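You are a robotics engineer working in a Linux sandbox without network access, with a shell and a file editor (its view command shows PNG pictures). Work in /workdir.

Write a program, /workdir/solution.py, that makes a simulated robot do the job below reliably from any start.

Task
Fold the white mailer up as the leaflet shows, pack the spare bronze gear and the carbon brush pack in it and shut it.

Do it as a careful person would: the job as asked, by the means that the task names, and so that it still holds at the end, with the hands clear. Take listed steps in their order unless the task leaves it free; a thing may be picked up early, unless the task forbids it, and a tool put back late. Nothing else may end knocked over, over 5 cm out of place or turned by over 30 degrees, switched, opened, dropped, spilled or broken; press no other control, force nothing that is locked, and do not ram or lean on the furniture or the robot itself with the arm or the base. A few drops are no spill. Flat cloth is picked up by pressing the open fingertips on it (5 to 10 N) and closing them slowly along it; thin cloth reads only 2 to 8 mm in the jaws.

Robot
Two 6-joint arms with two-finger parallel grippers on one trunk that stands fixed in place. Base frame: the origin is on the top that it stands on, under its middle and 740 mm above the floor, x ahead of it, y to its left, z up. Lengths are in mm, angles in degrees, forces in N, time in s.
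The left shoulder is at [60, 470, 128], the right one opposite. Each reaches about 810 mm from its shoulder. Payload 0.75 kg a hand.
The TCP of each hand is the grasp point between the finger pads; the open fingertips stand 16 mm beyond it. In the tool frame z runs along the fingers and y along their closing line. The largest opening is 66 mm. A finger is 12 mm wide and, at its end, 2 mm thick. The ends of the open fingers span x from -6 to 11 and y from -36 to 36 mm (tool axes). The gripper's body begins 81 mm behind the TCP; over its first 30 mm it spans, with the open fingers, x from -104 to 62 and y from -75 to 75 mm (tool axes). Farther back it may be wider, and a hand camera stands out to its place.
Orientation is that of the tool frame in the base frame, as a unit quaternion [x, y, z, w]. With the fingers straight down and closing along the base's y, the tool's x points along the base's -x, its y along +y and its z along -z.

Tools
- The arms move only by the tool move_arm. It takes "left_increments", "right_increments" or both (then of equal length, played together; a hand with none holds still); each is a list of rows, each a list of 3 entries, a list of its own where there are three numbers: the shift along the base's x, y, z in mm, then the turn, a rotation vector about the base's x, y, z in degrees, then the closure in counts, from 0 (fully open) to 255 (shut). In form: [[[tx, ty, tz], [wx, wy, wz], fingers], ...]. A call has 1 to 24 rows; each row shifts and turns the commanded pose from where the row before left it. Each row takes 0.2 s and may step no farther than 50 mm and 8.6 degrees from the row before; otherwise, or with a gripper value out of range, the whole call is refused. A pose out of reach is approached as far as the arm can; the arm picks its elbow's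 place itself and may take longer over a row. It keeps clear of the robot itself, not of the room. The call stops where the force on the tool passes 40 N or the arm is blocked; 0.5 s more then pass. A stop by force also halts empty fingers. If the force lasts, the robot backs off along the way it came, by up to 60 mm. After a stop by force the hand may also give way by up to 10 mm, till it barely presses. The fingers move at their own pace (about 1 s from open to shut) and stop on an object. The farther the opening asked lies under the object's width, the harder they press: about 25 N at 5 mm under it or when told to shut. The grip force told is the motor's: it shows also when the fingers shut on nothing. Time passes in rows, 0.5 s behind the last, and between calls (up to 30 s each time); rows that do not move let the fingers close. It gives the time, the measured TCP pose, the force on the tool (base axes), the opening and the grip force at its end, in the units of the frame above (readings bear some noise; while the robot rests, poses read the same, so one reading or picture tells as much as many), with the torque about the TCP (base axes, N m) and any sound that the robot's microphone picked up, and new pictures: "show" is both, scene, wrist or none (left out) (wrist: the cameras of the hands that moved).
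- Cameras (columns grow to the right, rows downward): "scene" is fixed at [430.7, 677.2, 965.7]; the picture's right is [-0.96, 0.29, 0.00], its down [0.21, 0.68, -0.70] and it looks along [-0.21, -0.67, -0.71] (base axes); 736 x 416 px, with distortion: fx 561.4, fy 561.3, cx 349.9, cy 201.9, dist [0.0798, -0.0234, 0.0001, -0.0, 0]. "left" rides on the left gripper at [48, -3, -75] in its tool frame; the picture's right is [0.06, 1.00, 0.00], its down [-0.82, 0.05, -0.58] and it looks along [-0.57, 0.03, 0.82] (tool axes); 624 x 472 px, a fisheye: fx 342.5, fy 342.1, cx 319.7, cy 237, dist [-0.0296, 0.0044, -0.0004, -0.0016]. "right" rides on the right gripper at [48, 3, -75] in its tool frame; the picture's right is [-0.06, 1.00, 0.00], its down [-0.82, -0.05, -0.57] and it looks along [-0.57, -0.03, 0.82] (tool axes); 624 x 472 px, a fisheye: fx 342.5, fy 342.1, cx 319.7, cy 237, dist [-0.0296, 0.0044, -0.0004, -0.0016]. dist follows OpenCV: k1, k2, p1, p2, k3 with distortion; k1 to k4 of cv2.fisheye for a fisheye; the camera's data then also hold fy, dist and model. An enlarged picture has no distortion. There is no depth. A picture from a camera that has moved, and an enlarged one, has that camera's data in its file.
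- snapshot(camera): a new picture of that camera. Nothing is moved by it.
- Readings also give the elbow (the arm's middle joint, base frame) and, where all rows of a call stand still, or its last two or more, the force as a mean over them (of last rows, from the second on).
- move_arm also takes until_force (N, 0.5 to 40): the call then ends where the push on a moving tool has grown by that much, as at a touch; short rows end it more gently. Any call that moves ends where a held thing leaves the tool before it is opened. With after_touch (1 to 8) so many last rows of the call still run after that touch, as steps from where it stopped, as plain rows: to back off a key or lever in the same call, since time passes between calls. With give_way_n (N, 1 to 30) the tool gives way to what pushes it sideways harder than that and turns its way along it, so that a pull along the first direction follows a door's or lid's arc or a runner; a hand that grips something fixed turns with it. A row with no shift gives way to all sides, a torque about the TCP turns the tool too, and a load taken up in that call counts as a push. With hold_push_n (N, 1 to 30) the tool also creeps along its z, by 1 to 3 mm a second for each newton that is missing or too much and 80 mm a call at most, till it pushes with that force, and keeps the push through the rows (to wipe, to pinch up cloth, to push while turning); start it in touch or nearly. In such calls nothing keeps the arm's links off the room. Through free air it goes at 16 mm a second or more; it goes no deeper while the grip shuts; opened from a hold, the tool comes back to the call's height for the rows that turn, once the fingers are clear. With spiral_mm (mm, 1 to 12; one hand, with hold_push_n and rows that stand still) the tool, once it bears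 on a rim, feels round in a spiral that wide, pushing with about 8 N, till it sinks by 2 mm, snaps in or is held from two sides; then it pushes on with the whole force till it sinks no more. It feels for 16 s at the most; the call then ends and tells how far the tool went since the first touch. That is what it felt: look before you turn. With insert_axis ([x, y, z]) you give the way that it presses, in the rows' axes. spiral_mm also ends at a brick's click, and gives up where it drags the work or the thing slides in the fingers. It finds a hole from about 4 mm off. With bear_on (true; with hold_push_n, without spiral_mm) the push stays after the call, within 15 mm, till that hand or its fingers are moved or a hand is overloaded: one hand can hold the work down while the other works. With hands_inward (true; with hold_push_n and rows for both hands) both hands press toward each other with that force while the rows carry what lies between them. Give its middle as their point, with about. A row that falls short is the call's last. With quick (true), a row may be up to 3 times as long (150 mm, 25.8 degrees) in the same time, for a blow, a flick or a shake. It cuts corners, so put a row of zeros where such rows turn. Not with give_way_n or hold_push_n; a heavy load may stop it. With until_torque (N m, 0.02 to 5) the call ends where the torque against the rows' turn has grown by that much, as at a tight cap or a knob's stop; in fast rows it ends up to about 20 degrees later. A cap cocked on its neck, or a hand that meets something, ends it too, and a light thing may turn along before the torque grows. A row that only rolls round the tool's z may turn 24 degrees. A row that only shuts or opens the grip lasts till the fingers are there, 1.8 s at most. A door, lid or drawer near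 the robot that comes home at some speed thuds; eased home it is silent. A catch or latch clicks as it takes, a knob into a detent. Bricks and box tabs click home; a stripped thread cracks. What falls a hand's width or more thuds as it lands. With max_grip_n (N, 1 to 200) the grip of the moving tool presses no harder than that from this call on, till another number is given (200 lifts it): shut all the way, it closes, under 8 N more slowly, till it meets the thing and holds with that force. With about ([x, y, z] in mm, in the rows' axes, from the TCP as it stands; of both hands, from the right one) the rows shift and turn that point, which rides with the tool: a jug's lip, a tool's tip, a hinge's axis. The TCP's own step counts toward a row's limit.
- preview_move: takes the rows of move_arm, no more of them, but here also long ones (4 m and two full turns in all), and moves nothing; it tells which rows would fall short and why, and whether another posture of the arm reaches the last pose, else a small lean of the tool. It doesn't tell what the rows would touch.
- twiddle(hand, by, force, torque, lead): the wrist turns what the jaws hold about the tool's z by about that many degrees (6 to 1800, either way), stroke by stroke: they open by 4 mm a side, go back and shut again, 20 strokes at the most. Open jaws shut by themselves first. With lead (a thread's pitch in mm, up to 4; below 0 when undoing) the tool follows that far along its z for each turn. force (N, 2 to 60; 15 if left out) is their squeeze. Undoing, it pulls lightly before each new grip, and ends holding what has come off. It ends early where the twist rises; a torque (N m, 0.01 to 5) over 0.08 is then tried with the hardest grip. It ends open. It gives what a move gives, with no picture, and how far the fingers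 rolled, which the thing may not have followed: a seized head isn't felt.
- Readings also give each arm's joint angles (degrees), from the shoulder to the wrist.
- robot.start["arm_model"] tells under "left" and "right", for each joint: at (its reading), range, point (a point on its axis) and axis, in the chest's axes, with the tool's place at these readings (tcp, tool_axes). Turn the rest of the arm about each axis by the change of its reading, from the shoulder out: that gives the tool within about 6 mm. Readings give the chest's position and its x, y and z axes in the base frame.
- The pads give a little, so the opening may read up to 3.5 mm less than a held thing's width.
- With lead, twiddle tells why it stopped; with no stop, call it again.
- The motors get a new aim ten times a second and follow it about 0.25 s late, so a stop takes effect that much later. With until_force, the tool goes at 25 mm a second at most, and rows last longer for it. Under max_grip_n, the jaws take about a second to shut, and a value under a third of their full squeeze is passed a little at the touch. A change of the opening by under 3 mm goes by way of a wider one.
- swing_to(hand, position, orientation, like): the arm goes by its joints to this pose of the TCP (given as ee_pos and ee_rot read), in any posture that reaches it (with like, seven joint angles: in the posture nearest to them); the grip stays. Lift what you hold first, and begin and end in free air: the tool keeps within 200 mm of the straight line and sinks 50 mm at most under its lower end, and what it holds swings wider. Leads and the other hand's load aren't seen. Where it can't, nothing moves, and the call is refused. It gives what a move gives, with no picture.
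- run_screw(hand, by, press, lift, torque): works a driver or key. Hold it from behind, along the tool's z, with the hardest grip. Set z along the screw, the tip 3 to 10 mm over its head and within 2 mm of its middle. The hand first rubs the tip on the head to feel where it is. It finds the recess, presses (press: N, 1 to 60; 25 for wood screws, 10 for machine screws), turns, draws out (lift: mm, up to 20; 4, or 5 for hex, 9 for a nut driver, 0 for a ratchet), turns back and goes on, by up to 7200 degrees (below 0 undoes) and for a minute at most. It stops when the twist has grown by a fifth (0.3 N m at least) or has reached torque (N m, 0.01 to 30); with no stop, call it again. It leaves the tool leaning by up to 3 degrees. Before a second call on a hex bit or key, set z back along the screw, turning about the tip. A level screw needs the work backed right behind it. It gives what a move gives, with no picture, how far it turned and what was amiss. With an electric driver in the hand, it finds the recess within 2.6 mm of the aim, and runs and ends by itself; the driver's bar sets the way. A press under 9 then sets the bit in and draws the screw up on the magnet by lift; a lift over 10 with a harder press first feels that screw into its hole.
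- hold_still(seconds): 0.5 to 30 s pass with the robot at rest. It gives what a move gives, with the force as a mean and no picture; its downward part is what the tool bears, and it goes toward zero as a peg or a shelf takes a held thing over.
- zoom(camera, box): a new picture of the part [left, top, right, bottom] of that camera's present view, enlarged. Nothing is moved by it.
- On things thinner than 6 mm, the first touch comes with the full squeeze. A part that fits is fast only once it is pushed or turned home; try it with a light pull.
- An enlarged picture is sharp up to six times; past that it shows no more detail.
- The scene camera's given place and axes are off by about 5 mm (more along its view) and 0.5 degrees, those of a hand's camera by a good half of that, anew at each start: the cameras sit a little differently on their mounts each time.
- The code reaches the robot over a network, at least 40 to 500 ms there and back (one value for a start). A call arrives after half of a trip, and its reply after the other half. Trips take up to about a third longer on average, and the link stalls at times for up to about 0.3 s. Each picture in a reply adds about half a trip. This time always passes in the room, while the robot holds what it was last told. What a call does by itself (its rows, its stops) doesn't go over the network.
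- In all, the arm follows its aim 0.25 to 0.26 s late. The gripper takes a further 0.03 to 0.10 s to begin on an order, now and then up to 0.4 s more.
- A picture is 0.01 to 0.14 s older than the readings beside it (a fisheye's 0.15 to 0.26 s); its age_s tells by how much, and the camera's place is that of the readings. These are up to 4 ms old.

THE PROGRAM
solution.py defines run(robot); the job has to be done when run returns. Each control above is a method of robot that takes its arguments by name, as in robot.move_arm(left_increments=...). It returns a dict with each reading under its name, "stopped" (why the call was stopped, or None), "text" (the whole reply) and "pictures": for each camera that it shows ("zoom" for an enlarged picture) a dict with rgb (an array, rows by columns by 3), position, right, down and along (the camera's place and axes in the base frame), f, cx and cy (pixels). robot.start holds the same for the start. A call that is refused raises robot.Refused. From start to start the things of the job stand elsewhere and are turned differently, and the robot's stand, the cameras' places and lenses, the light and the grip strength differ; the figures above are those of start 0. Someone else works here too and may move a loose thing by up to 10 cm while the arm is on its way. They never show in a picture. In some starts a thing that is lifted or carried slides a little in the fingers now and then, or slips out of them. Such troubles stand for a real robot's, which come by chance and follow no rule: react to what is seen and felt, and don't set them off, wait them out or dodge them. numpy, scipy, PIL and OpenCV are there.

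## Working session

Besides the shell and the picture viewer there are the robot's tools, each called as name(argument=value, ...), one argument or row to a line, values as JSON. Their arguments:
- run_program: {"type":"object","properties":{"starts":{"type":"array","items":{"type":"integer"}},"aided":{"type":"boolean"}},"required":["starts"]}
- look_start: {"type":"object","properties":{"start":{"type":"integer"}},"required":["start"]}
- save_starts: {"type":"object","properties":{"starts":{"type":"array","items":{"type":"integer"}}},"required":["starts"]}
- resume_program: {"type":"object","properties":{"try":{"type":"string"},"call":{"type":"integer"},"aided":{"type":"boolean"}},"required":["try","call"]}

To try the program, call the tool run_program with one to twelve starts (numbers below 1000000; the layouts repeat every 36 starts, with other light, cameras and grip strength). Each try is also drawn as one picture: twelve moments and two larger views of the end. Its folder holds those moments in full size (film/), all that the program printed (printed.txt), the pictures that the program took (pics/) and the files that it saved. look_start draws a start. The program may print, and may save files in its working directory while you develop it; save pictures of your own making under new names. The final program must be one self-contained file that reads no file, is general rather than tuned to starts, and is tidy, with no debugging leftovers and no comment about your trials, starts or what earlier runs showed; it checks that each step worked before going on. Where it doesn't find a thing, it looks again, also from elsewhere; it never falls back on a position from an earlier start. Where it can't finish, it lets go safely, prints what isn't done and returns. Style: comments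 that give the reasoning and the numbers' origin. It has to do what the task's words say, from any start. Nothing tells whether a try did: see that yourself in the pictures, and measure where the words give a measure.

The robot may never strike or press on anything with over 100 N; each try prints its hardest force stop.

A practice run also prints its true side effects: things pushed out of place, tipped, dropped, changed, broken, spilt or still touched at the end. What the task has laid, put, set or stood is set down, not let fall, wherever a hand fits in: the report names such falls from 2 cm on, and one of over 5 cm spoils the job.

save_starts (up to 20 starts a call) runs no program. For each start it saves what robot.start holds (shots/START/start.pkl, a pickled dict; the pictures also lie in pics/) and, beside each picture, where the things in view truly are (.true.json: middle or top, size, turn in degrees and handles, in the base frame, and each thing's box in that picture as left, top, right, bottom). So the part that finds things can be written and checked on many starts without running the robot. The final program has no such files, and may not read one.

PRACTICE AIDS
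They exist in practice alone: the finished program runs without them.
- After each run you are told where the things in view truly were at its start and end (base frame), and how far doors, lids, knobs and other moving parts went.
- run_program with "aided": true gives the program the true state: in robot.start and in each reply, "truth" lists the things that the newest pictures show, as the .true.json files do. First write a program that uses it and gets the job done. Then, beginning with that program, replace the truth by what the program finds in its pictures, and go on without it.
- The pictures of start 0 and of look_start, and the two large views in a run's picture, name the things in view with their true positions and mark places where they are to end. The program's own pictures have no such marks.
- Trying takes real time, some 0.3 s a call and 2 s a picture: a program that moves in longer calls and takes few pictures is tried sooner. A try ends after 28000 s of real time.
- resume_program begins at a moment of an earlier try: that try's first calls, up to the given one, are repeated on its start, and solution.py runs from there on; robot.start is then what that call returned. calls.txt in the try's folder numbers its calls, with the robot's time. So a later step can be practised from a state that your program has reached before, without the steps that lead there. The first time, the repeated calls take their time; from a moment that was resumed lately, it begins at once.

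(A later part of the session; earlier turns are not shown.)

run_program(
  starts=[36,39,41,44,45,49,53,60],
  aided=true,
)

```text
start 36: the program ran to its end; ended at 145 s after 110 calls; force stops 0; side effects: spares box is still touched; picture: runs/073_start36/film.png
truly, at the start (base frame, mm): white mailer middle [238.0, -30.0, 2.0], turned 102.0 degrees; spare bronze gear middle [14.0, -265.0, 8.0], turned -96.0 degrees; white mailer inside top [234.0, -31.0, 3.0], turned 102.0 degrees; carbon brush pack middle [133.0, -237.0, 9.0], turned 85.0 degrees; white mailer left inner wall middle [274.0, -203.0, 2.0], turned to -0.0 degrees (shut 90.0, open 0.0); white mailer left wall top middle [267.0, -172.0, 2.0], turned to -0.0 degrees (shut 90.0, open 0.0); white mailer left outer wall middle [261.0, -140.0, 2.0], turned to -0.0 degrees (shut 90.0, open 0.0); white mailer left front ear middle [334.0, -114.0, 2.0], turned to -0.0 degrees (shut 90.0, open 0.0); white mailer left back ear middle [184.0, -144.0, 2.0], turned to 0.0 degrees (shut 90.0, open 0.0); white mailer right inner wall middle [203.0, 143.0, 2.0], turned to -0.0 degrees (shut 90.0, open 0.0); white mailer left lid wing middle [106.0, -152.0, 2.0], turned to 0.0 degrees (shut 90.0, open 0.0)
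truly, at the end (base frame, mm): white mailer middle [182.0, -2.0, 2.0], turned 88.0 degrees; spare bronze gear middle [14.0, -265.0, 8.0], turned -96.0 degrees; white mailer inside top [178.0, -2.0, 3.0], turned 88.0 degrees; carbon brush pack middle [242.0, -338.0, 9.0], turned 31.0 degrees; white mailer back wall middle [104.0, 1.0, 2.0], turned to 0.0 degrees (shut 90.0, open 0.0); white mailer front wall middle [260.0, -4.0, 2.0], turned to 0.1 degrees (shut 90.0, open 0.0); white mailer left front ear middle [255.0, -105.0, 2.0], turned to 0.0 degrees (shut 90.0, open 0.0); white mailer right back ear middle [109.0, 102.0, 2.0], turned to 0.0 degrees (shut 90.0, open 0.0); white mailer right outer wall middle [186.0, 111.0, 2.0], turned to 0.0 degrees (shut 90.0, open 0.0); white mailer left outer wall middle [179.0, -114.0, 2.0], turned to 0.0 degrees (shut 90.0, open 0.0); white mailer lid middle [28.0, 3.0, 2.0], turned to -0.0 degrees (shut 90.0, open 0.0); white mailer right wall top middle [187.0, 143.0, 2.0], turned to -0.1 degrees (shut 90.0, open 0.0); white mailer left back ear middle [103.0, -101.0, 2.0], turned to 0.1 degrees (shut 90.0, open 0.0); white mailer right lid wing middle [31.0, 96.0, 2.0], turned to 0.0 degrees (shut 90.0, open 0.0); white mailer right front ear middle [262.0, 97.0, 2.0], turned to 0.0 degrees (shut 90.0, open 0.0); white mailer left wall top middle [178.0, -147.0, 2.0], turned to -0.1 degrees (shut 90.0, open 0.0)
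truly, parts that move: white mailer left inner wall turns from 90 (shut) to 0 (open) degrees: -0 at the start, -0 to 0.1 on the way, 0.1 at the end; white mailer left wall top turns from 90 (shut) to 0 (open) degrees: -0 at the start, -0.1 to -0 on the way, -0.1 at the end; white mailer left outer wall turns from 90 (shut) to 0 (open) degrees: -0 at the start, -0 to 0.1 on the way, 0 at the end; white mailer left front ear turns from 90 (shut) to 0 (open) degrees: -0 at the start, -0 to -0 on the way, 0 at the end; white mailer left back ear turns from 90 (shut) to 0 (open) degrees: 0 at the start, 0 to 0.1 on the way, 0.1 at the end; white mailer right inner wall turns from 90 (shut) to 0 (open) degrees: -0 at the start, -0 to 0.1 on the way, 0.1 at the end; white mailer left lid wing turns from 90 (shut) to 0 (open) degrees: 0 at the start, 0 to 0 on the way, 0 at the end; white mailer right wall top turns from 90 (shut) to 0 (open) degrees: -0 at the start, -0.1 to -0 on the way, -0.1 at the end
EXC

start 39: the program ran to its end; ended at 181 s after 110 calls; force stops 0; side effects: spares box is still touched; picture: runs/073_start39/film.png
truly, at the start (base frame, mm): white mailer middle [193.0, 19.0, 2.0], turned 54.0 degrees; spare bronze gear middle [327.0, -222.0, 8.0], turned 83.0 degrees; white mailer inside top [190.0, 21.0, 3.0], turned 54.0 degrees; carbon brush pack middle [214.0, -303.0, 9.0], turned -50.0 degrees; white mailer right front ear middle [315.0, 57.0, 2.0], turned to -0.0 degrees (shut 90.0, open 0.0); white mailer front wall middle [257.0, -26.0, 2.0], turned to 0.0 degrees (shut 90.0, open 0.0); white mailer right outer wall middle [259.0, 110.0, 2.0], turned to -0.0 degrees (shut 90.0, open 0.0); white mailer right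 wall top middle [278.0, 137.0, 2.0], turned to -0.0 degrees (shut 90.0, open 0.0); white mailer right inner wall middle [296.0, 162.0, 2.0], turned to -0.0 degrees (shut 90.0, open 0.0); white mailer left front ear middle [197.0, -108.0, 2.0], turned to -0.0 degrees (shut 90.0, open 0.0); white mailer right back ear middle [190.0, 146.0, 2.0], turned to 0.0 degrees (shut 90.0, open 0.0); white mailer back wall middle [130.0, 64.0, 2.0], turned to -0.0 degrees (shut 90.0, open 0.0); white mailer left outer wall middle [128.0, -73.0, 2.0], turned to -0.0 degrees (shut 90.0, open 0.0); white mailer left wall top middle [109.0, -99.0, 2.0], turned to -0.0 degrees (shut 90.0, open 0.0); white mailer left back ear middle [72.0, -19.0, 2.0], turned to 0.0 degrees (shut 90.0, open 0.0); white mailer right lid wing middle [122.0, 184.0, 2.0], turned to 0.0 degrees (shut 90.0, open 0.0)
truly, at the end (base frame, mm): white mailer middle [183.0, 5.0, 2.0], turned 90.0 degrees; spare bronze gear middle [254.0, -423.0, 8.0], turned 43.0 degrees; white mailer inside top [179.0, 5.0, 3.0], turned 90.0 degrees; carbon brush pack middle [214.0, -303.0, 9.0], turned -50.0 degrees; white mailer back wall middle [104.0, 5.0, 2.0], turned to 0.0 degrees (shut 90.0, open 0.0); white mailer front wall middle [260.0, 6.0, 2.0], turned to -0.0 degrees (shut 90.0, open 0.0); white mailer left front ear middle [260.0, -96.0, 2.0], turned to 0.0 degrees (shut 90.0, open 0.0); white mailer right back ear middle [106.0, 106.0, 2.0], turned to 0.0 degrees (shut 90.0, open 0.0); white mailer right outer wall middle [182.0, 118.0, 2.0], turned to 0.0 degrees (shut 90.0, open 0.0); white mailer left outer wall middle [183.0, -107.0, 2.0], turned to 0.0 degrees (shut 90.0, open 0.0); white mailer lid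 middle [28.0, 4.0, 2.0], turned to -0.0 degrees (shut 90.0, open 0.0); white mailer right wall top middle [182.0, 150.0, 2.0], turned to -0.1 degrees (shut 90.0, open 0.0); white mailer left back ear middle [107.0, -96.0, 2.0], turned to 0.1 degrees (shut 90.0, open 0.0); white mailer right front ear middle [259.0, 107.0, 2.0], turned to 0.0 degrees (shut 90.0, open 0.0); white mailer right lid wing middle [28.0, 97.0, 2.0], turned to 0.0 degrees (shut 90.0, open 0.0); white mailer left wall top middle [183.0, -140.0, 2.0], turned to -0.2 degrees (shut 90.0, open 0.0)
truly, parts that move: white mailer right front ear turns from 90 (shut) to 0 (open) degrees: -0 at the start, -0 to -0 on the way, 0 at the end; white mailer front wall turns from 90 (shut) to 0 (open) degrees: 0 at the start, 0 to 0.1 on the way, -0 at the end; white mailer right outer wall turns from 90 (shut) to 0 (open) degrees: -0 at the start, -0 to -0 on the way, 0 at the end; white mailer right wall top turns from 90 (shut) to 0 (open) degrees: -0 at the start, -0.1 to -0 on the way, -0.1 at the end; white mailer right inner wall turns from 90 (shut) to 0 (open) degrees: -0 at the start, -0 to 0.2 on the way, 0.1 at the end; white mailer left front ear turns from 90 (shut) to 0 (open) degrees: -0 at the start, -0.1 to -0 on the way, 0 at the end; white mailer right back ear turns from 90 (shut) to 0 (open) degrees: 0 at the start, 0 to 0 on the way, 0 at the end; white mailer back wall turns from 90 (shut) to 0 (open) degrees: -0 at the start, -0 to -0 on the way, 0 at the end
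EXC

start 41: the program ran to its end; ended at 461 s after 247 calls; force stops 4, the hardest at 57 N; side effects: none; picture: runs/073_start41/film.png
truly, at the start (base frame, mm): white mailer middle [221.0, 126.0, 2.0], turned 103.0 degrees; spare bronze gear middle [156.0, -218.0, 8.0], turned -158.0 degrees; white mailer inside top [217.0, 125.0, 3.0], turned 103.0 degrees; carbon brush pack middle [37.0, -128.0, 9.0], turned -50.0 degrees; white mailer left inner wall middle [261.0, -45.0, 2.0], turned to -0.0 degrees (shut 90.0, open 0.0); white mailer left wall top middle [254.0, -15.0, 2.0], turned to -0.0 degrees (shut 90.0, open 0.0); white mailer left outer wall middle [246.0, 17.0, 2.0], turned to -0.0 degrees (shut 90.0, open 0.0); white mailer front wall middle [296.0, 144.0, 2.0], turned to 0.0 degrees (shut 90.0, open 0.0); white mailer left back ear middle [169.0, 10.0, 2.0], turned to 0.0 degrees (shut 90.0, open 0.0); white mailer right front ear middle [272.0, 242.0, 2.0], turned to -0.0 degrees (shut 90.0, open 0.0); white mailer left front ear middle [318.0, 45.0, 2.0], turned to -0.0 degrees (shut 90.0, open 0.0); white mailer right outer wall middle [195.0, 236.0, 2.0], turned to -0.0 degrees (shut 90.0, open 0.0); white mailer left lid wing middle [92.0, 0.0, 2.0], turned to 0.0 degrees (shut 90.0, open 0.0); white mailer right wall top middle [187.0, 267.0, 2.0], turned to -0.0 degrees (shut 90.0, open 0.0); white mailer back wall middle [145.0, 108.0, 2.0], turned to -0.0 degrees (shut 90.0, open 0.0); white mailer right inner wall middle [180.0, 298.0, 2.0], turned to -0.0 degrees (shut 90.0, open 0.0)
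truly, at the end (base frame, mm): white mailer middle [312.0, -4.0, 2.0], turned 67.0 degrees; spare bronze gear middle [252.0, -336.0, 8.0], turned 163.0 degrees; white mailer inside top [309.0, -2.0, 3.0], turned 67.0 degrees; carbon brush pack middle [166.0, -320.0, 9.0], turned 50.0 degrees; white mailer left lid wing middle [204.0, -58.0, 103.0], turned to 11.1 degrees (shut 90.0, open 0.0); white mailer left back ear middle [235.0, -74.0, 32.0], turned to 44.9 degrees (shut 90.0, open 0.0); white mailer right lid wing middle [269.0, 115.0, 101.0], turned to -10.4 degrees (shut 90.0, open 0.0); white mailer left front ear middle [333.0, -119.0, 27.0], turned to -28.2 degrees (shut 90.0, open 0.0); white mailer left outer wall middle [268.0, -107.0, 2.0], turned to 0.1 degrees (shut 90.0, open 0.0); white mailer left wall top middle [256.0, -137.0, 2.0], turned to 0.6 degrees (shut 90.0, open 0.0); white mailer left inner wall middle [244.0, -166.0, 2.0], turned to 0.1 degrees (shut 90.0, open 0.0); white mailer right back ear middle [291.0, 114.0, 26.0], turned to -22.2 degrees (shut 90.0, open 0.0); white mailer lid middle [236.0, 28.0, 102.0], turned to -1.3 degrees (shut 90.0, open 0.0); white mailer front wall middle [362.0, -25.0, 30.0], turned to 78.9 degrees (shut 90.0, open 0.0); white mailer back wall middle [259.0, 19.0, 29.0], turned to 72.0 degrees (shut 90.0, open 0.0); white mailer tuck flap middle [214.0, 38.0, 170.0], turned to 0.2 degrees (shut 90.0, open 0.0)
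truly, parts that move: white mailer left inner wall turns from 90 (shut) to 0 (open) degrees: -0 at the start, -0 to 0.2 on the way, 0.1 at the end; white mailer left wall top turns from 90 (shut) to 0 (open) degrees: -0 at the start, -0.2 to 0.9 on the way, 0.6 at the end; white mailer left outer wall turns from 90 (shut) to 0 (open) degrees: -0 at the start, -0.9 to 0.4 on the way, 0.1 at the end; white mailer front wall turns from 90 (shut) to 0 (open) degrees: 0 at the start, 0 to 149 on the way, 78.9 at the end; white mailer left back ear turns from 90 (shut) to 0 (open) degrees: 0 at the start, -15.8 to 91.4 on the way, 44.9 at the end; white mailer right front ear turns from 90 (shut) to 0 (open) degrees: -0 at the start, -32.1 to -0 on the way, -30.7 at the end; white mailer left front ear turns from 90 (shut) to 0 (open) degrees: -0 at the start, -32.1 to -0 on the way, -28.2 at the end; white mailer right outer wall turns from 90 (shut) to 0 (open) degrees: -0 at the start, -0.1 to 1 on the way, -0.1 at the end
EXC

start 44: the program ran to its end; ended at 215 s after 155 calls; force stops 0; side effects: spares box lid is still touched; picture: runs/073_start44/film.png
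truly, at the start (base frame, mm): white mailer middle [148.0, -18.0, 2.0], turned 98.0 degrees; spare bronze gear middle [59.0, -282.0, 8.0], turned -42.0 degrees; white mailer inside top [145.0, -19.0, 3.0], turned 98.0 degrees; carbon brush pack middle [236.0, -333.0, 9.0], turned 26.0 degrees; white mailer left inner wall middle [173.0, -193.0, 2.0], turned to -0.0 degrees (shut 90.0, open 0.0); white mailer left wall top middle [168.0, -162.0, 2.0], turned to -0.0 degrees (shut 90.0, open 0.0); white mailer left front ear middle [238.0, -108.0, 2.0], turned to -0.0 degrees (shut 90.0, open 0.0); white mailer left outer wall middle [164.0, -130.0, 2.0], turned to -0.0 degrees (shut 90.0, open 0.0)
truly, at the end (base frame, mm): white mailer middle [304.0, 8.0, 2.0], turned 90.0 degrees; spare bronze gear middle [59.0, -282.0, 8.0], turned -42.0 degrees; white mailer inside top [300.0, 8.0, 3.0], turned 90.0 degrees; carbon brush pack middle [236.0, -333.0, 9.0], turned 26.0 degrees; white mailer left lid wing middle [150.0, -86.0, 5.0], turned to 8.5 degrees (shut 90.0, open 0.0); white mailer right lid wing middle [149.0, 100.0, 2.0], turned to 0.2 degrees (shut 90.0, open 0.0); white mailer lid middle [150.0, 7.0, 1.0], turned to 0.0 degrees (shut 90.0, open 0.0); white mailer tuck flap middle [77.0, 6.0, 2.0], turned to 0.2 degrees (shut 90.0, open 0.0); white mailer left back ear middle [228.0, -94.0, 2.0], turned to 0.1 degrees (shut 90.0, open 0.0); white mailer right back ear middle [227.0, 108.0, 2.0], turned to 0.3 degrees (shut 90.0, open 0.0); white mailer back wall middle [226.0, 7.0, 2.0], turned to -0.1 degrees (shut 90.0, open 0.0); white mailer left outer wall middle [305.0, -105.0, 2.0], turned to -0.0 degrees (shut 90.0, open 0.0); white mailer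 right outer wall middle [304.0, 120.0, 2.0], turned to 0.1 degrees (shut 90.0, open 0.0); white mailer left wall top middle [305.0, -137.0, 2.0], turned to -0.3 degrees (shut 90.0, open 0.0); white mailer left inner wall middle [305.0, -169.0, 2.0], turned to 0.3 degrees (shut 90.0, open 0.0); white mailer right wall top middle [303.0, 153.0, 2.0], turned to -0.3 degrees (shut 90.0, open 0.0)
truly, parts that move: white mailer left inner wall turns from 90 (shut) to 0 (open) degrees: -0 at the start, -0 to 0.3 on the way, 0.3 at the end; white mailer left wall top turns from 90 (shut) to 0 (open) degrees: -0 at the start, -0.3 to -0 on the way, -0.3 at the end; white mailer left front ear turns from 90 (shut) to 0 (open) degrees: -0 at the start, -27.9 to -0 on the way, -15.4 at the end; white mailer left outer wall turns from 90 (shut) to 0 (open) degrees: -0 at the start, -0 to 0.1 on the way, -0 at the end; white mailer right inner wall turns from 90 (shut) to 0 (open) degrees: -0 at the start, -0 to 0.3 on the way, 0.3 at the end; white mailer right wall top turns from 90 (shut) to 0 (open) degrees: -0 at the start, -0.3 to -0 on the way, -0.3 at the end; white mailer right front ear turns from 90 (shut) to 0 (open) degrees: -0 at the start, -27.9 to -0 on the way, -15.4 at the end; white mailer right outer wall turns from 90 (shut) to 0 (open) degrees: -0 at the start, -0.1 to 0.2 on the way, 0.1 at the end
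EXC

start 45: the program ran to its end; ended at 178 s after 124 calls; force stops 0; side effects: spares box is still touched; picture: runs/073_start45/film.png
truly, at the start (base frame, mm): white mailer middle [265.0, 104.0, 2.0], turned 69.0 degrees; spare bronze gear middle [68.0, -198.0, 8.0], turned 114.0 degrees; white mailer inside top [261.0, 105.0, 3.0], turned 69.0 degrees; carbon brush pack middle [339.0, -213.0, 9.0], turned 145.0 degrees; white mailer front wall middle [338.0, 77.0, 2.0], turned to 0.0 degrees (shut 90.0, open 0.0); white mailer right front ear middle [372.0, 172.0, 2.0], turned to -0.0 degrees (shut 90.0, open 0.0); white mailer left front ear middle [301.0, -18.0, 2.0], turned to -0.0 degrees (shut 90.0, open 0.0); white mailer right outer wall middle [305.0, 209.0, 2.0], turned to -0.0 degrees (shut 90.0, open 0.0); white mailer left outer wall middle [225.0, -1.0, 2.0], turned to -0.0 degrees (shut 90.0, open 0.0); white mailer back wall middle [192.0, 132.0, 2.0], turned to -0.0 degrees (shut 90.0, open 0.0); white mailer right wall top middle [316.0, 240.0, 2.0], turned to -0.0 degrees (shut 90.0, open 0.0); white mailer left wall top middle [214.0, -31.0, 2.0], turned to -0.0 degrees (shut 90.0, open 0.0); white mailer right back ear middle [229.0, 226.0, 2.0], turned to 0.0 degrees (shut 90.0, open 0.0); white mailer left back ear middle [158.0, 36.0, 2.0], turned to 0.0 degrees (shut 90.0, open 0.0); white mailer right inner wall middle [327.0, 269.0, 2.0], turned to -0.0 degrees (shut 90.0, open 0.0); white mailer left inner wall middle [203.0, -61.0, 2.0], turned to -0.0 degrees (shut 90.0, open 0.0)
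truly, at the end (base frame, mm): white mailer middle [182.0, 5.0, 2.0], turned 89.0 degrees; spare bronze gear middle [244.0, -336.0, 8.0], turned 53.0 degrees; white mailer inside top [178.0, 5.0, 3.0], turned 89.0 degrees; carbon brush pack middle [160.0, -322.0, 9.0], turned -130.0 degrees; white mailer back wall middle [104.0, 6.0, 2.0], turned to 0.0 degrees (shut 90.0, open 0.0); white mailer front wall middle [260.0, 5.0, 2.0], turned to 0.6 degrees (shut 90.0, open 0.0); white mailer left front ear middle [258.0, -97.0, 2.0], turned to -0.0 degrees (shut 90.0, open 0.0); white mailer right back ear middle [106.0, 107.0, 2.0], turned to 0.0 degrees (shut 90.0, open 0.0); white mailer right outer wall middle [183.0, 118.0, 2.0], turned to 0.0 degrees (shut 90.0, open 0.0); white mailer left outer wall middle [181.0, -107.0, 2.0], turned to 0.0 degrees (shut 90.0, open 0.0); white mailer lid middle [27.0, 7.0, 2.0], turned to -0.0 degrees (shut 90.0, open 0.0); white mailer right wall top middle [183.0, 150.0, 2.0], turned to -0.1 degrees (shut 90.0, open 0.0); white mailer left back ear middle [105.0, -95.0, 2.0], turned to 0.0 degrees (shut 90.0, open 0.0); white mailer right front ear middle [259.0, 106.0, 2.0], turned to 0.0 degrees (shut 90.0, open 0.0); white mailer right lid wing middle [28.0, 100.0, 2.0], turned to 0.0 degrees (shut 90.0, open 0.0); white mailer left wall top middle [181.0, -140.0, 2.0], turned to -0.1 degrees (shut 90.0, open 0.0)
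truly, parts that move: white mailer front wall turns from 90 (shut) to 0 (open) degrees: 0 at the start, 0 to 3.7 on the way, 0.6 at the end; white mailer right front ear turns from 90 (shut) to 0 (open) degrees: -0 at the start, -0 to -0 on the way, 0 at the end; white mailer left front ear turns from 90 (shut) to 0 (open) degrees: -0 at the start, -0 to -0 on the way, -0 at the end; white mailer right outer wall turns from 90 (shut) to 0 (open) degrees: -0 at the start, -0.1 to -0 on the way, 0 at the end; white mailer left outer wall turns from 90 (shut) to 0 (open) degrees: -0 at the start, -0.1 to -0 on the way, 0 at the end; white mailer back wall turns from 90 (shut) to 0 (open) degrees: -0 at the start, -0 to -0 on the way, 0 at the end; white mailer right wall top turns from 90 (shut) to 0 (open) degrees: -0 at the start, -0.6 to -0 on the way, -0.1 at the end; white mailer left wall top turns from 90 (shut) to 0 (open) degrees: -0 at the start, -0.2 to -0 on the way, -0.1 at the end
EXC

start 49: the program ran to its end; ended at 433 s after 279 calls; force stops 1, the hardest at 40 N; side effects: none; picture: runs/073_start49/film.png
truly, at the start (base frame, mm): white mailer middle [237.0, 1.0, 2.0], turned 68.0 degrees; spare bronze gear middle [192.0, -319.0, 8.0], turned 16.0 degrees; white mailer inside top [234.0, 3.0, 3.0], turned 68.0 degrees; carbon brush pack middle [15.0, -268.0, 9.0], turned 66.0 degrees; white mailer left inner wall middle [170.0, -162.0, 2.0], turned to -0.0 degrees (shut 90.0, open 0.0); white mailer left front ear middle [270.0, -122.0, 2.0], turned to -0.0 degrees (shut 90.0, open 0.0); white mailer right inner wall middle [305.0, 164.0, 2.0], turned to -0.0 degrees (shut 90.0, open 0.0); white mailer left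 wall top middle [182.0, -133.0, 2.0], turned to -0.0 degrees (shut 90.0, open 0.0); white mailer left outer wall middle [195.0, -103.0, 2.0], turned to -0.0 degrees (shut 90.0, open 0.0); white mailer right wall top middle [293.0, 135.0, 2.0], turned to -0.0 degrees (shut 90.0, open 0.0); white mailer right outer wall middle [280.0, 105.0, 2.0], turned to -0.0 degrees (shut 90.0, open 0.0)
truly, at the end (base frame, mm): white mailer middle [267.0, -19.0, 2.0], turned 75.0 degrees; spare bronze gear middle [192.0, -319.0, 8.0], turned 16.0 degrees; white mailer inside top [263.0, -18.0, 3.0], turned 75.0 degrees; carbon brush pack middle [15.0, -268.0, 9.0], turned 66.0 degrees; white mailer right outer wall middle [296.0, 89.0, 2.0], turned to 0.0 degrees (shut 90.0, open 0.0); white mailer right back ear middle [240.0, 93.0, 28.0], turned to 6.2 degrees (shut 90.0, open 0.0); white mailer left front ear middle [280.0, -107.0, 34.0], turned to 88.3 degrees (shut 90.0, open 0.0); white mailer right front ear middle [353.0, 61.0, 26.0], turned to -15.8 degrees (shut 90.0, open 0.0); white mailer right wall top middle [305.0, 120.0, 2.0], turned to -0.1 degrees (shut 90.0, open 0.0); white mailer back wall middle [210.0, -4.0, 29.0], turned to 70.9 degrees (shut 90.0, open 0.0); white mailer left back ear middle [208.0, -90.0, 34.0], turned to 79.8 degrees (shut 90.0, open 0.0); white mailer left lid wing middle [179.0, -82.0, 107.0], turned to 57.4 degrees (shut 90.0, open 0.0); white mailer front wall middle [322.0, -34.0, 29.0], turned to 73.6 degrees (shut 90.0, open 0.0); white mailer left outer wall middle [237.0, -128.0, 2.0], turned to 0.0 degrees (shut 90.0, open 0.0); white mailer right inner wall middle [313.0, 151.0, 2.0], turned to 0.1 degrees (shut 90.0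, open 0.0); white mailer right lid wing middle [209.0, 93.0, 101.0], turned to -1.4 degrees (shut 90.0, open 0.0)
truly, parts that move: white mailer left inner wall turns from 90 (shut) to 0 (open) degrees: -0 at the start, -0 to 0.4 on the way, -0 at the end; white mailer left front ear turns from 90 (shut) to 0 (open) degrees: -0 at the start, -30.6 to 172 on the way, 88.3 at the end; white mailer right inner wall turns from 90 (shut) to 0 (open) degrees: -0 at the start, -0 to 0.4 on the way, 0.1 at the end; white mailer left wall top turns from 90 (shut) to 0 (open) degrees: -0 at the start, -0.3 to 0.8 on the way, 0.5 at the end; white mailer left outer wall turns from 90 (shut) to 0 (open) degrees: -0 at the start, -0.2 to 0.9 on the way, 0 at the end; white mailer right wall top turns from 90 (shut) to 0 (open) degrees: -0 at the start, -0.4 to 0.7 on the way, -0.1 at the end; white mailer right outer wall turns from 90 (shut) to 0 (open) degrees: -0 at the start, -0.1 to 4.5 on the way, 0 at the end; white mailer right back ear turns from 90 (shut) to 0 (open) degrees: 0 at the start, -16.3 to 25.6 on the way, 6.2 at the end
EXC

start 53: the program ran to its end; ended at 157 s after 113 calls; force stops 0; side effects: spares box is still touched; picture: runs/073_start53/film.png
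truly, at the start (base frame, mm): white mailer middle [246.0, -22.0, 2.0], turned 78.0 degrees; spare bronze gear middle [45.0, -252.0, 8.0], turned 66.0 degrees; white mailer inside top [242.0, -21.0, 3.0], turned 78.0 degrees; carbon brush pack middle [152.0, -339.0, 9.0], turned -165.0 degrees; white mailer front wall middle [322.0, -38.0, 2.0], turned to 0.0 degrees (shut 90.0, open 0.0); white mailer right front ear middle [342.0, 61.0, 2.0], turned to -0.0 degrees (shut 90.0, open 0.0); white mailer right outer wall middle [269.0, 88.0, 2.0], turned to -0.0 degrees (shut 90.0, open 0.0); white mailer back wall middle [170.0, -6.0, 2.0], turned to -0.0 degrees (shut 90.0, open 0.0); white mailer left front ear middle [300.0, -137.0, 2.0], turned to -0.0 degrees (shut 90.0, open 0.0); white mailer right wall top middle [276.0, 120.0, 2.0], turned to -0.0 degrees (shut 90.0, open 0.0); white mailer right back ear middle [192.0, 93.0, 2.0], turned to 0.0 degrees (shut 90.0, open 0.0); white mailer left outer wall middle [223.0, -132.0, 2.0], turned to -0.0 degrees (shut 90.0, open 0.0); white mailer right inner wall middle [283.0, 151.0, 2.0], turned to -0.0 degrees (shut 90.0, open 0.0); white mailer left back ear middle [150.0, -105.0, 2.0], turned to 0.0 degrees (shut 90.0, open 0.0); white mailer left wall top middle [216.0, -164.0, 2.0], turned to -0.0 degrees (shut 90.0, open 0.0); white mailer lid middle [95.0, 10.0, 2.0], turned to -0.0 degrees (shut 90.0, open 0.0)
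truly, at the end (base frame, mm): white mailer middle [189.0, 4.0, 2.0], turned 85.0 degrees; spare bronze gear middle [262.0, -334.0, 8.0], turned 6.0 degrees; white mailer inside top [185.0, 4.0, 3.0], turned 85.0 degrees; carbon brush pack middle [152.0, -339.0, 9.0], turned -165.0 degrees; white mailer back wall middle [111.0, 10.0, 2.0], turned to 0.2 degrees (shut 90.0, open 0.0); white mailer front wall middle [266.0, -3.0, 2.0], turned to 1.1 degrees (shut 90.0, open 0.0); white mailer left front ear middle [256.0, -103.0, 2.0], turned to -0.0 degrees (shut 90.0, open 0.0); white mailer right back ear middle [121.0, 111.0, 2.0], turned to 0.1 degrees (shut 90.0, open 0.0); white mailer right outer wall middle [198.0, 116.0, 2.0], turned to 0.0 degrees (shut 90.0, open 0.0); white mailer lid middle [35.0, 17.0, 2.0], turned to -0.0 degrees (shut 90.0, open 0.0); white mailer left outer wall middle [179.0, -108.0, 2.0], turned to 0.3 degrees (shut 90.0, open 0.0); white mailer right wall top middle [201.0, 148.0, 2.0], turned to -0.1 degrees (shut 90.0, open 0.0); white mailer left back ear middle [104.0, -91.0, 2.0], turned to 0.2 degrees (shut 90.0, open 0.0); white mailer right lid wing middle [42.0, 109.0, 2.0], turned to 0.0 degrees (shut 90.0, open 0.0); white mailer right front ear middle [273.0, 98.0, 2.0], turned to 0.0 degrees (shut 90.0, open 0.0); white mailer left wall top middle [176.0, -141.0, 2.0], turned to -0.2 degrees (shut 90.0, open 0.0)
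truly, parts that move: white mailer front wall turns from 90 (shut) to 0 (open) degrees: 0 at the start, 0 to 7.5 on the way, 1.1 at the end; white mailer right front ear turns from 90 (shut) to 0 (open) degrees: -0 at the start, -0 to -0 on the way, 0 at the end; white mailer right outer wall turns from 90 (shut) to 0 (open) degrees: -0 at the start, -0 to -0 on the way, 0 at the end; white mailer back wall turns from 90 (shut) to 0 (open) degrees: -0 at the start, -0 to 0.2 on the way, 0.2 at the end; white mailer left front ear turns from 90 (shut) to 0 (open) degrees: -0 at the start, -0 to -0 on the way, -0 at the end; white mailer right wall top turns from 90 (shut) to 0 (open) degrees: -0 at the start, -0.1 to -0 on the way, -0.1 at the end; white mailer right back ear turns from 90 (shut) to 0 (open) degrees: 0 at the start, 0 to 0.1 on the way, 0.1 at the end; white mailer left outer wall turns from 90 (shut) to 0 (open) degrees: -0 at the start, -0 to 0.3 on the way, 0.3 at the end
EXC

start 60: the program ran to its end; ended at 170 s after 110 calls; force stops 0; side effects: spares box is still touched; picture: runs/073_start60/film.png
truly, at the start (base frame, mm): white mailer middle [292.0, -15.0, 2.0], turned 83.0 degrees; spare bronze gear middle [156.0, -242.0, 8.0], turned 40.0 degrees; white mailer inside top [288.0, -14.0, 3.0], turned 83.0 degrees; carbon brush pack middle [166.0, -330.0, 9.0], turned 93.0 degrees; white mailer left inner wall middle [270.0, -190.0, 2.0], turned to -0.0 degrees (shut 90.0, open 0.0); white mailer left wall top middle [274.0, -158.0, 2.0], turned to -0.0 degrees (shut 90.0, open 0.0); white mailer left front ear middle [356.0, -124.0, 2.0], turned to -0.0 degrees (shut 90.0, open 0.0); white mailer left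 outer wall middle [278.0, -126.0, 2.0], turned to -0.0 degrees (shut 90.0, open 0.0); white mailer right inner wall middle [313.0, 160.0, 2.0], turned to -0.0 degrees (shut 90.0, open 0.0); white mailer left back ear middle [204.0, -106.0, 2.0], turned to 0.0 degrees (shut 90.0, open 0.0)
truly, at the end (base frame, mm): white mailer middle [185.0, 5.0, 2.0], turned 89.0 degrees; spare bronze gear middle [249.0, -336.0, 8.0], turned 0.0 degrees; white mailer inside top [181.0, 5.0, 3.0], turned 89.0 degrees; carbon brush pack middle [166.0, -330.0, 9.0], turned 93.0 degrees; white mailer back wall middle [107.0, 6.0, 2.0], turned to 0.0 degrees (shut 90.0, open 0.0); white mailer front wall middle [262.0, 4.0, 2.0], turned to 1.2 degrees (shut 90.0, open 0.0); white mailer left front ear middle [260.0, -97.0, 2.0], turned to -0.0 degrees (shut 90.0, open 0.0); white mailer right back ear middle [109.0, 107.0, 2.0], turned to 0.1 degrees (shut 90.0, open 0.0); white mailer right outer wall middle [186.0, 118.0, 2.0], turned to 0.0 degrees (shut 90.0, open 0.0); white mailer left outer wall middle [184.0, -107.0, 2.0], turned to 0.0 degrees (shut 90.0, open 0.0); white mailer lid middle [30.0, 7.0, 2.0], turned to -0.0 degrees (shut 90.0, open 0.0); white mailer right wall top middle [186.0, 150.0, 2.0], turned to -0.1 degrees (shut 90.0, open 0.0); white mailer right front ear middle [262.0, 106.0, 2.0], turned to 0.0 degrees (shut 90.0, open 0.0); white mailer left back ear middle [107.0, -95.0, 2.0], turned to 0.0 degrees (shut 90.0, open 0.0); white mailer right lid wing middle [31.0, 100.0, 2.0], turned to 0.0 degrees (shut 90.0, open 0.0); white mailer left wall top middle [183.0, -140.0, 2.0], turned to -0.2 degrees (shut 90.0, open 0.0)
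truly, parts that move: white mailer left inner wall turns from 90 (shut) to 0 (open) degrees: -0 at the start, -0 to 0.4 on the way, 0.2 at the end; white mailer left wall top turns from 90 (shut) to 0 (open) degrees: -0 at the start, -0.3 to -0 on the way, -0.2 at the end; white mailer left front ear turns from 90 (shut) to 0 (open) degrees: -0 at the start, -0 to -0 on the way, -0 at the end; white mailer left outer wall turns from 90 (shut) to 0 (open) degrees: -0 at the start, -0.1 to -0 on the way, 0 at the end; white mailer right inner wall turns from 90 (shut) to 0 (open) degrees: -0 at the start, -0 to 0.2 on the way, 0.1 at the end; white mailer left back ear turns from 90 (shut) to 0 (open) degrees: 0 at the start, 0 to 0 on the way, 0 at the end; white mailer right wall top turns from 90 (shut) to 0 (open) degrees: -0 at the start, -0.1 to -0 on the way, -0.1 at the end; white mailer right back ear turns from 90 (shut) to 0 (open) degrees: 0 at the start, 0 to 0.1 on the way, 0.1 at the end
EXC
```

```bash
cd /workdir; python3 dev/sum.py
```

```text
073_start36 [get_ready c52 ]
073_start39 [get_ready c45 ]
073_start41 [get_ready c65 ] !66:left hand out of reach, approached as fa !67:left hand out of reach, approached as fa [front c144 front=80 fe-=-31 fe+=-31] [back c197 back=146 be-=-8 w-=12 be+=-8] [raise_wal c206 ] STOP210:40 B221 B222 B223 B223 B224 B224 [ears_righ c228 back=75 be-=44] STOP231:57 STOP232:45 STOP233:40 B243 B244 B245 B245 B246 B246 B247 B247
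073_start44 [get_ready c32 ] [front c90 front=77 fe-=-15 fe+=-15]
073_start45 [get_ready c58 ]
073_start49 [get_ready c39 ] [front c111 front=76 fe-=-18 fe+=-18] [back c172 back=146 be-=-7 w-=12 be+=-7] [raise_wal c189 ] [ears_righ c206 back=68 front=68 be-=78 fe-=89 w-=57] STOP210:40 B221 B222 B223 [ears_left c226 be+=6] [fold_ears c227 ] B240 B248 B249
073_start53 [get_ready c52 ]
073_start60 [get_ready c45 ]
```

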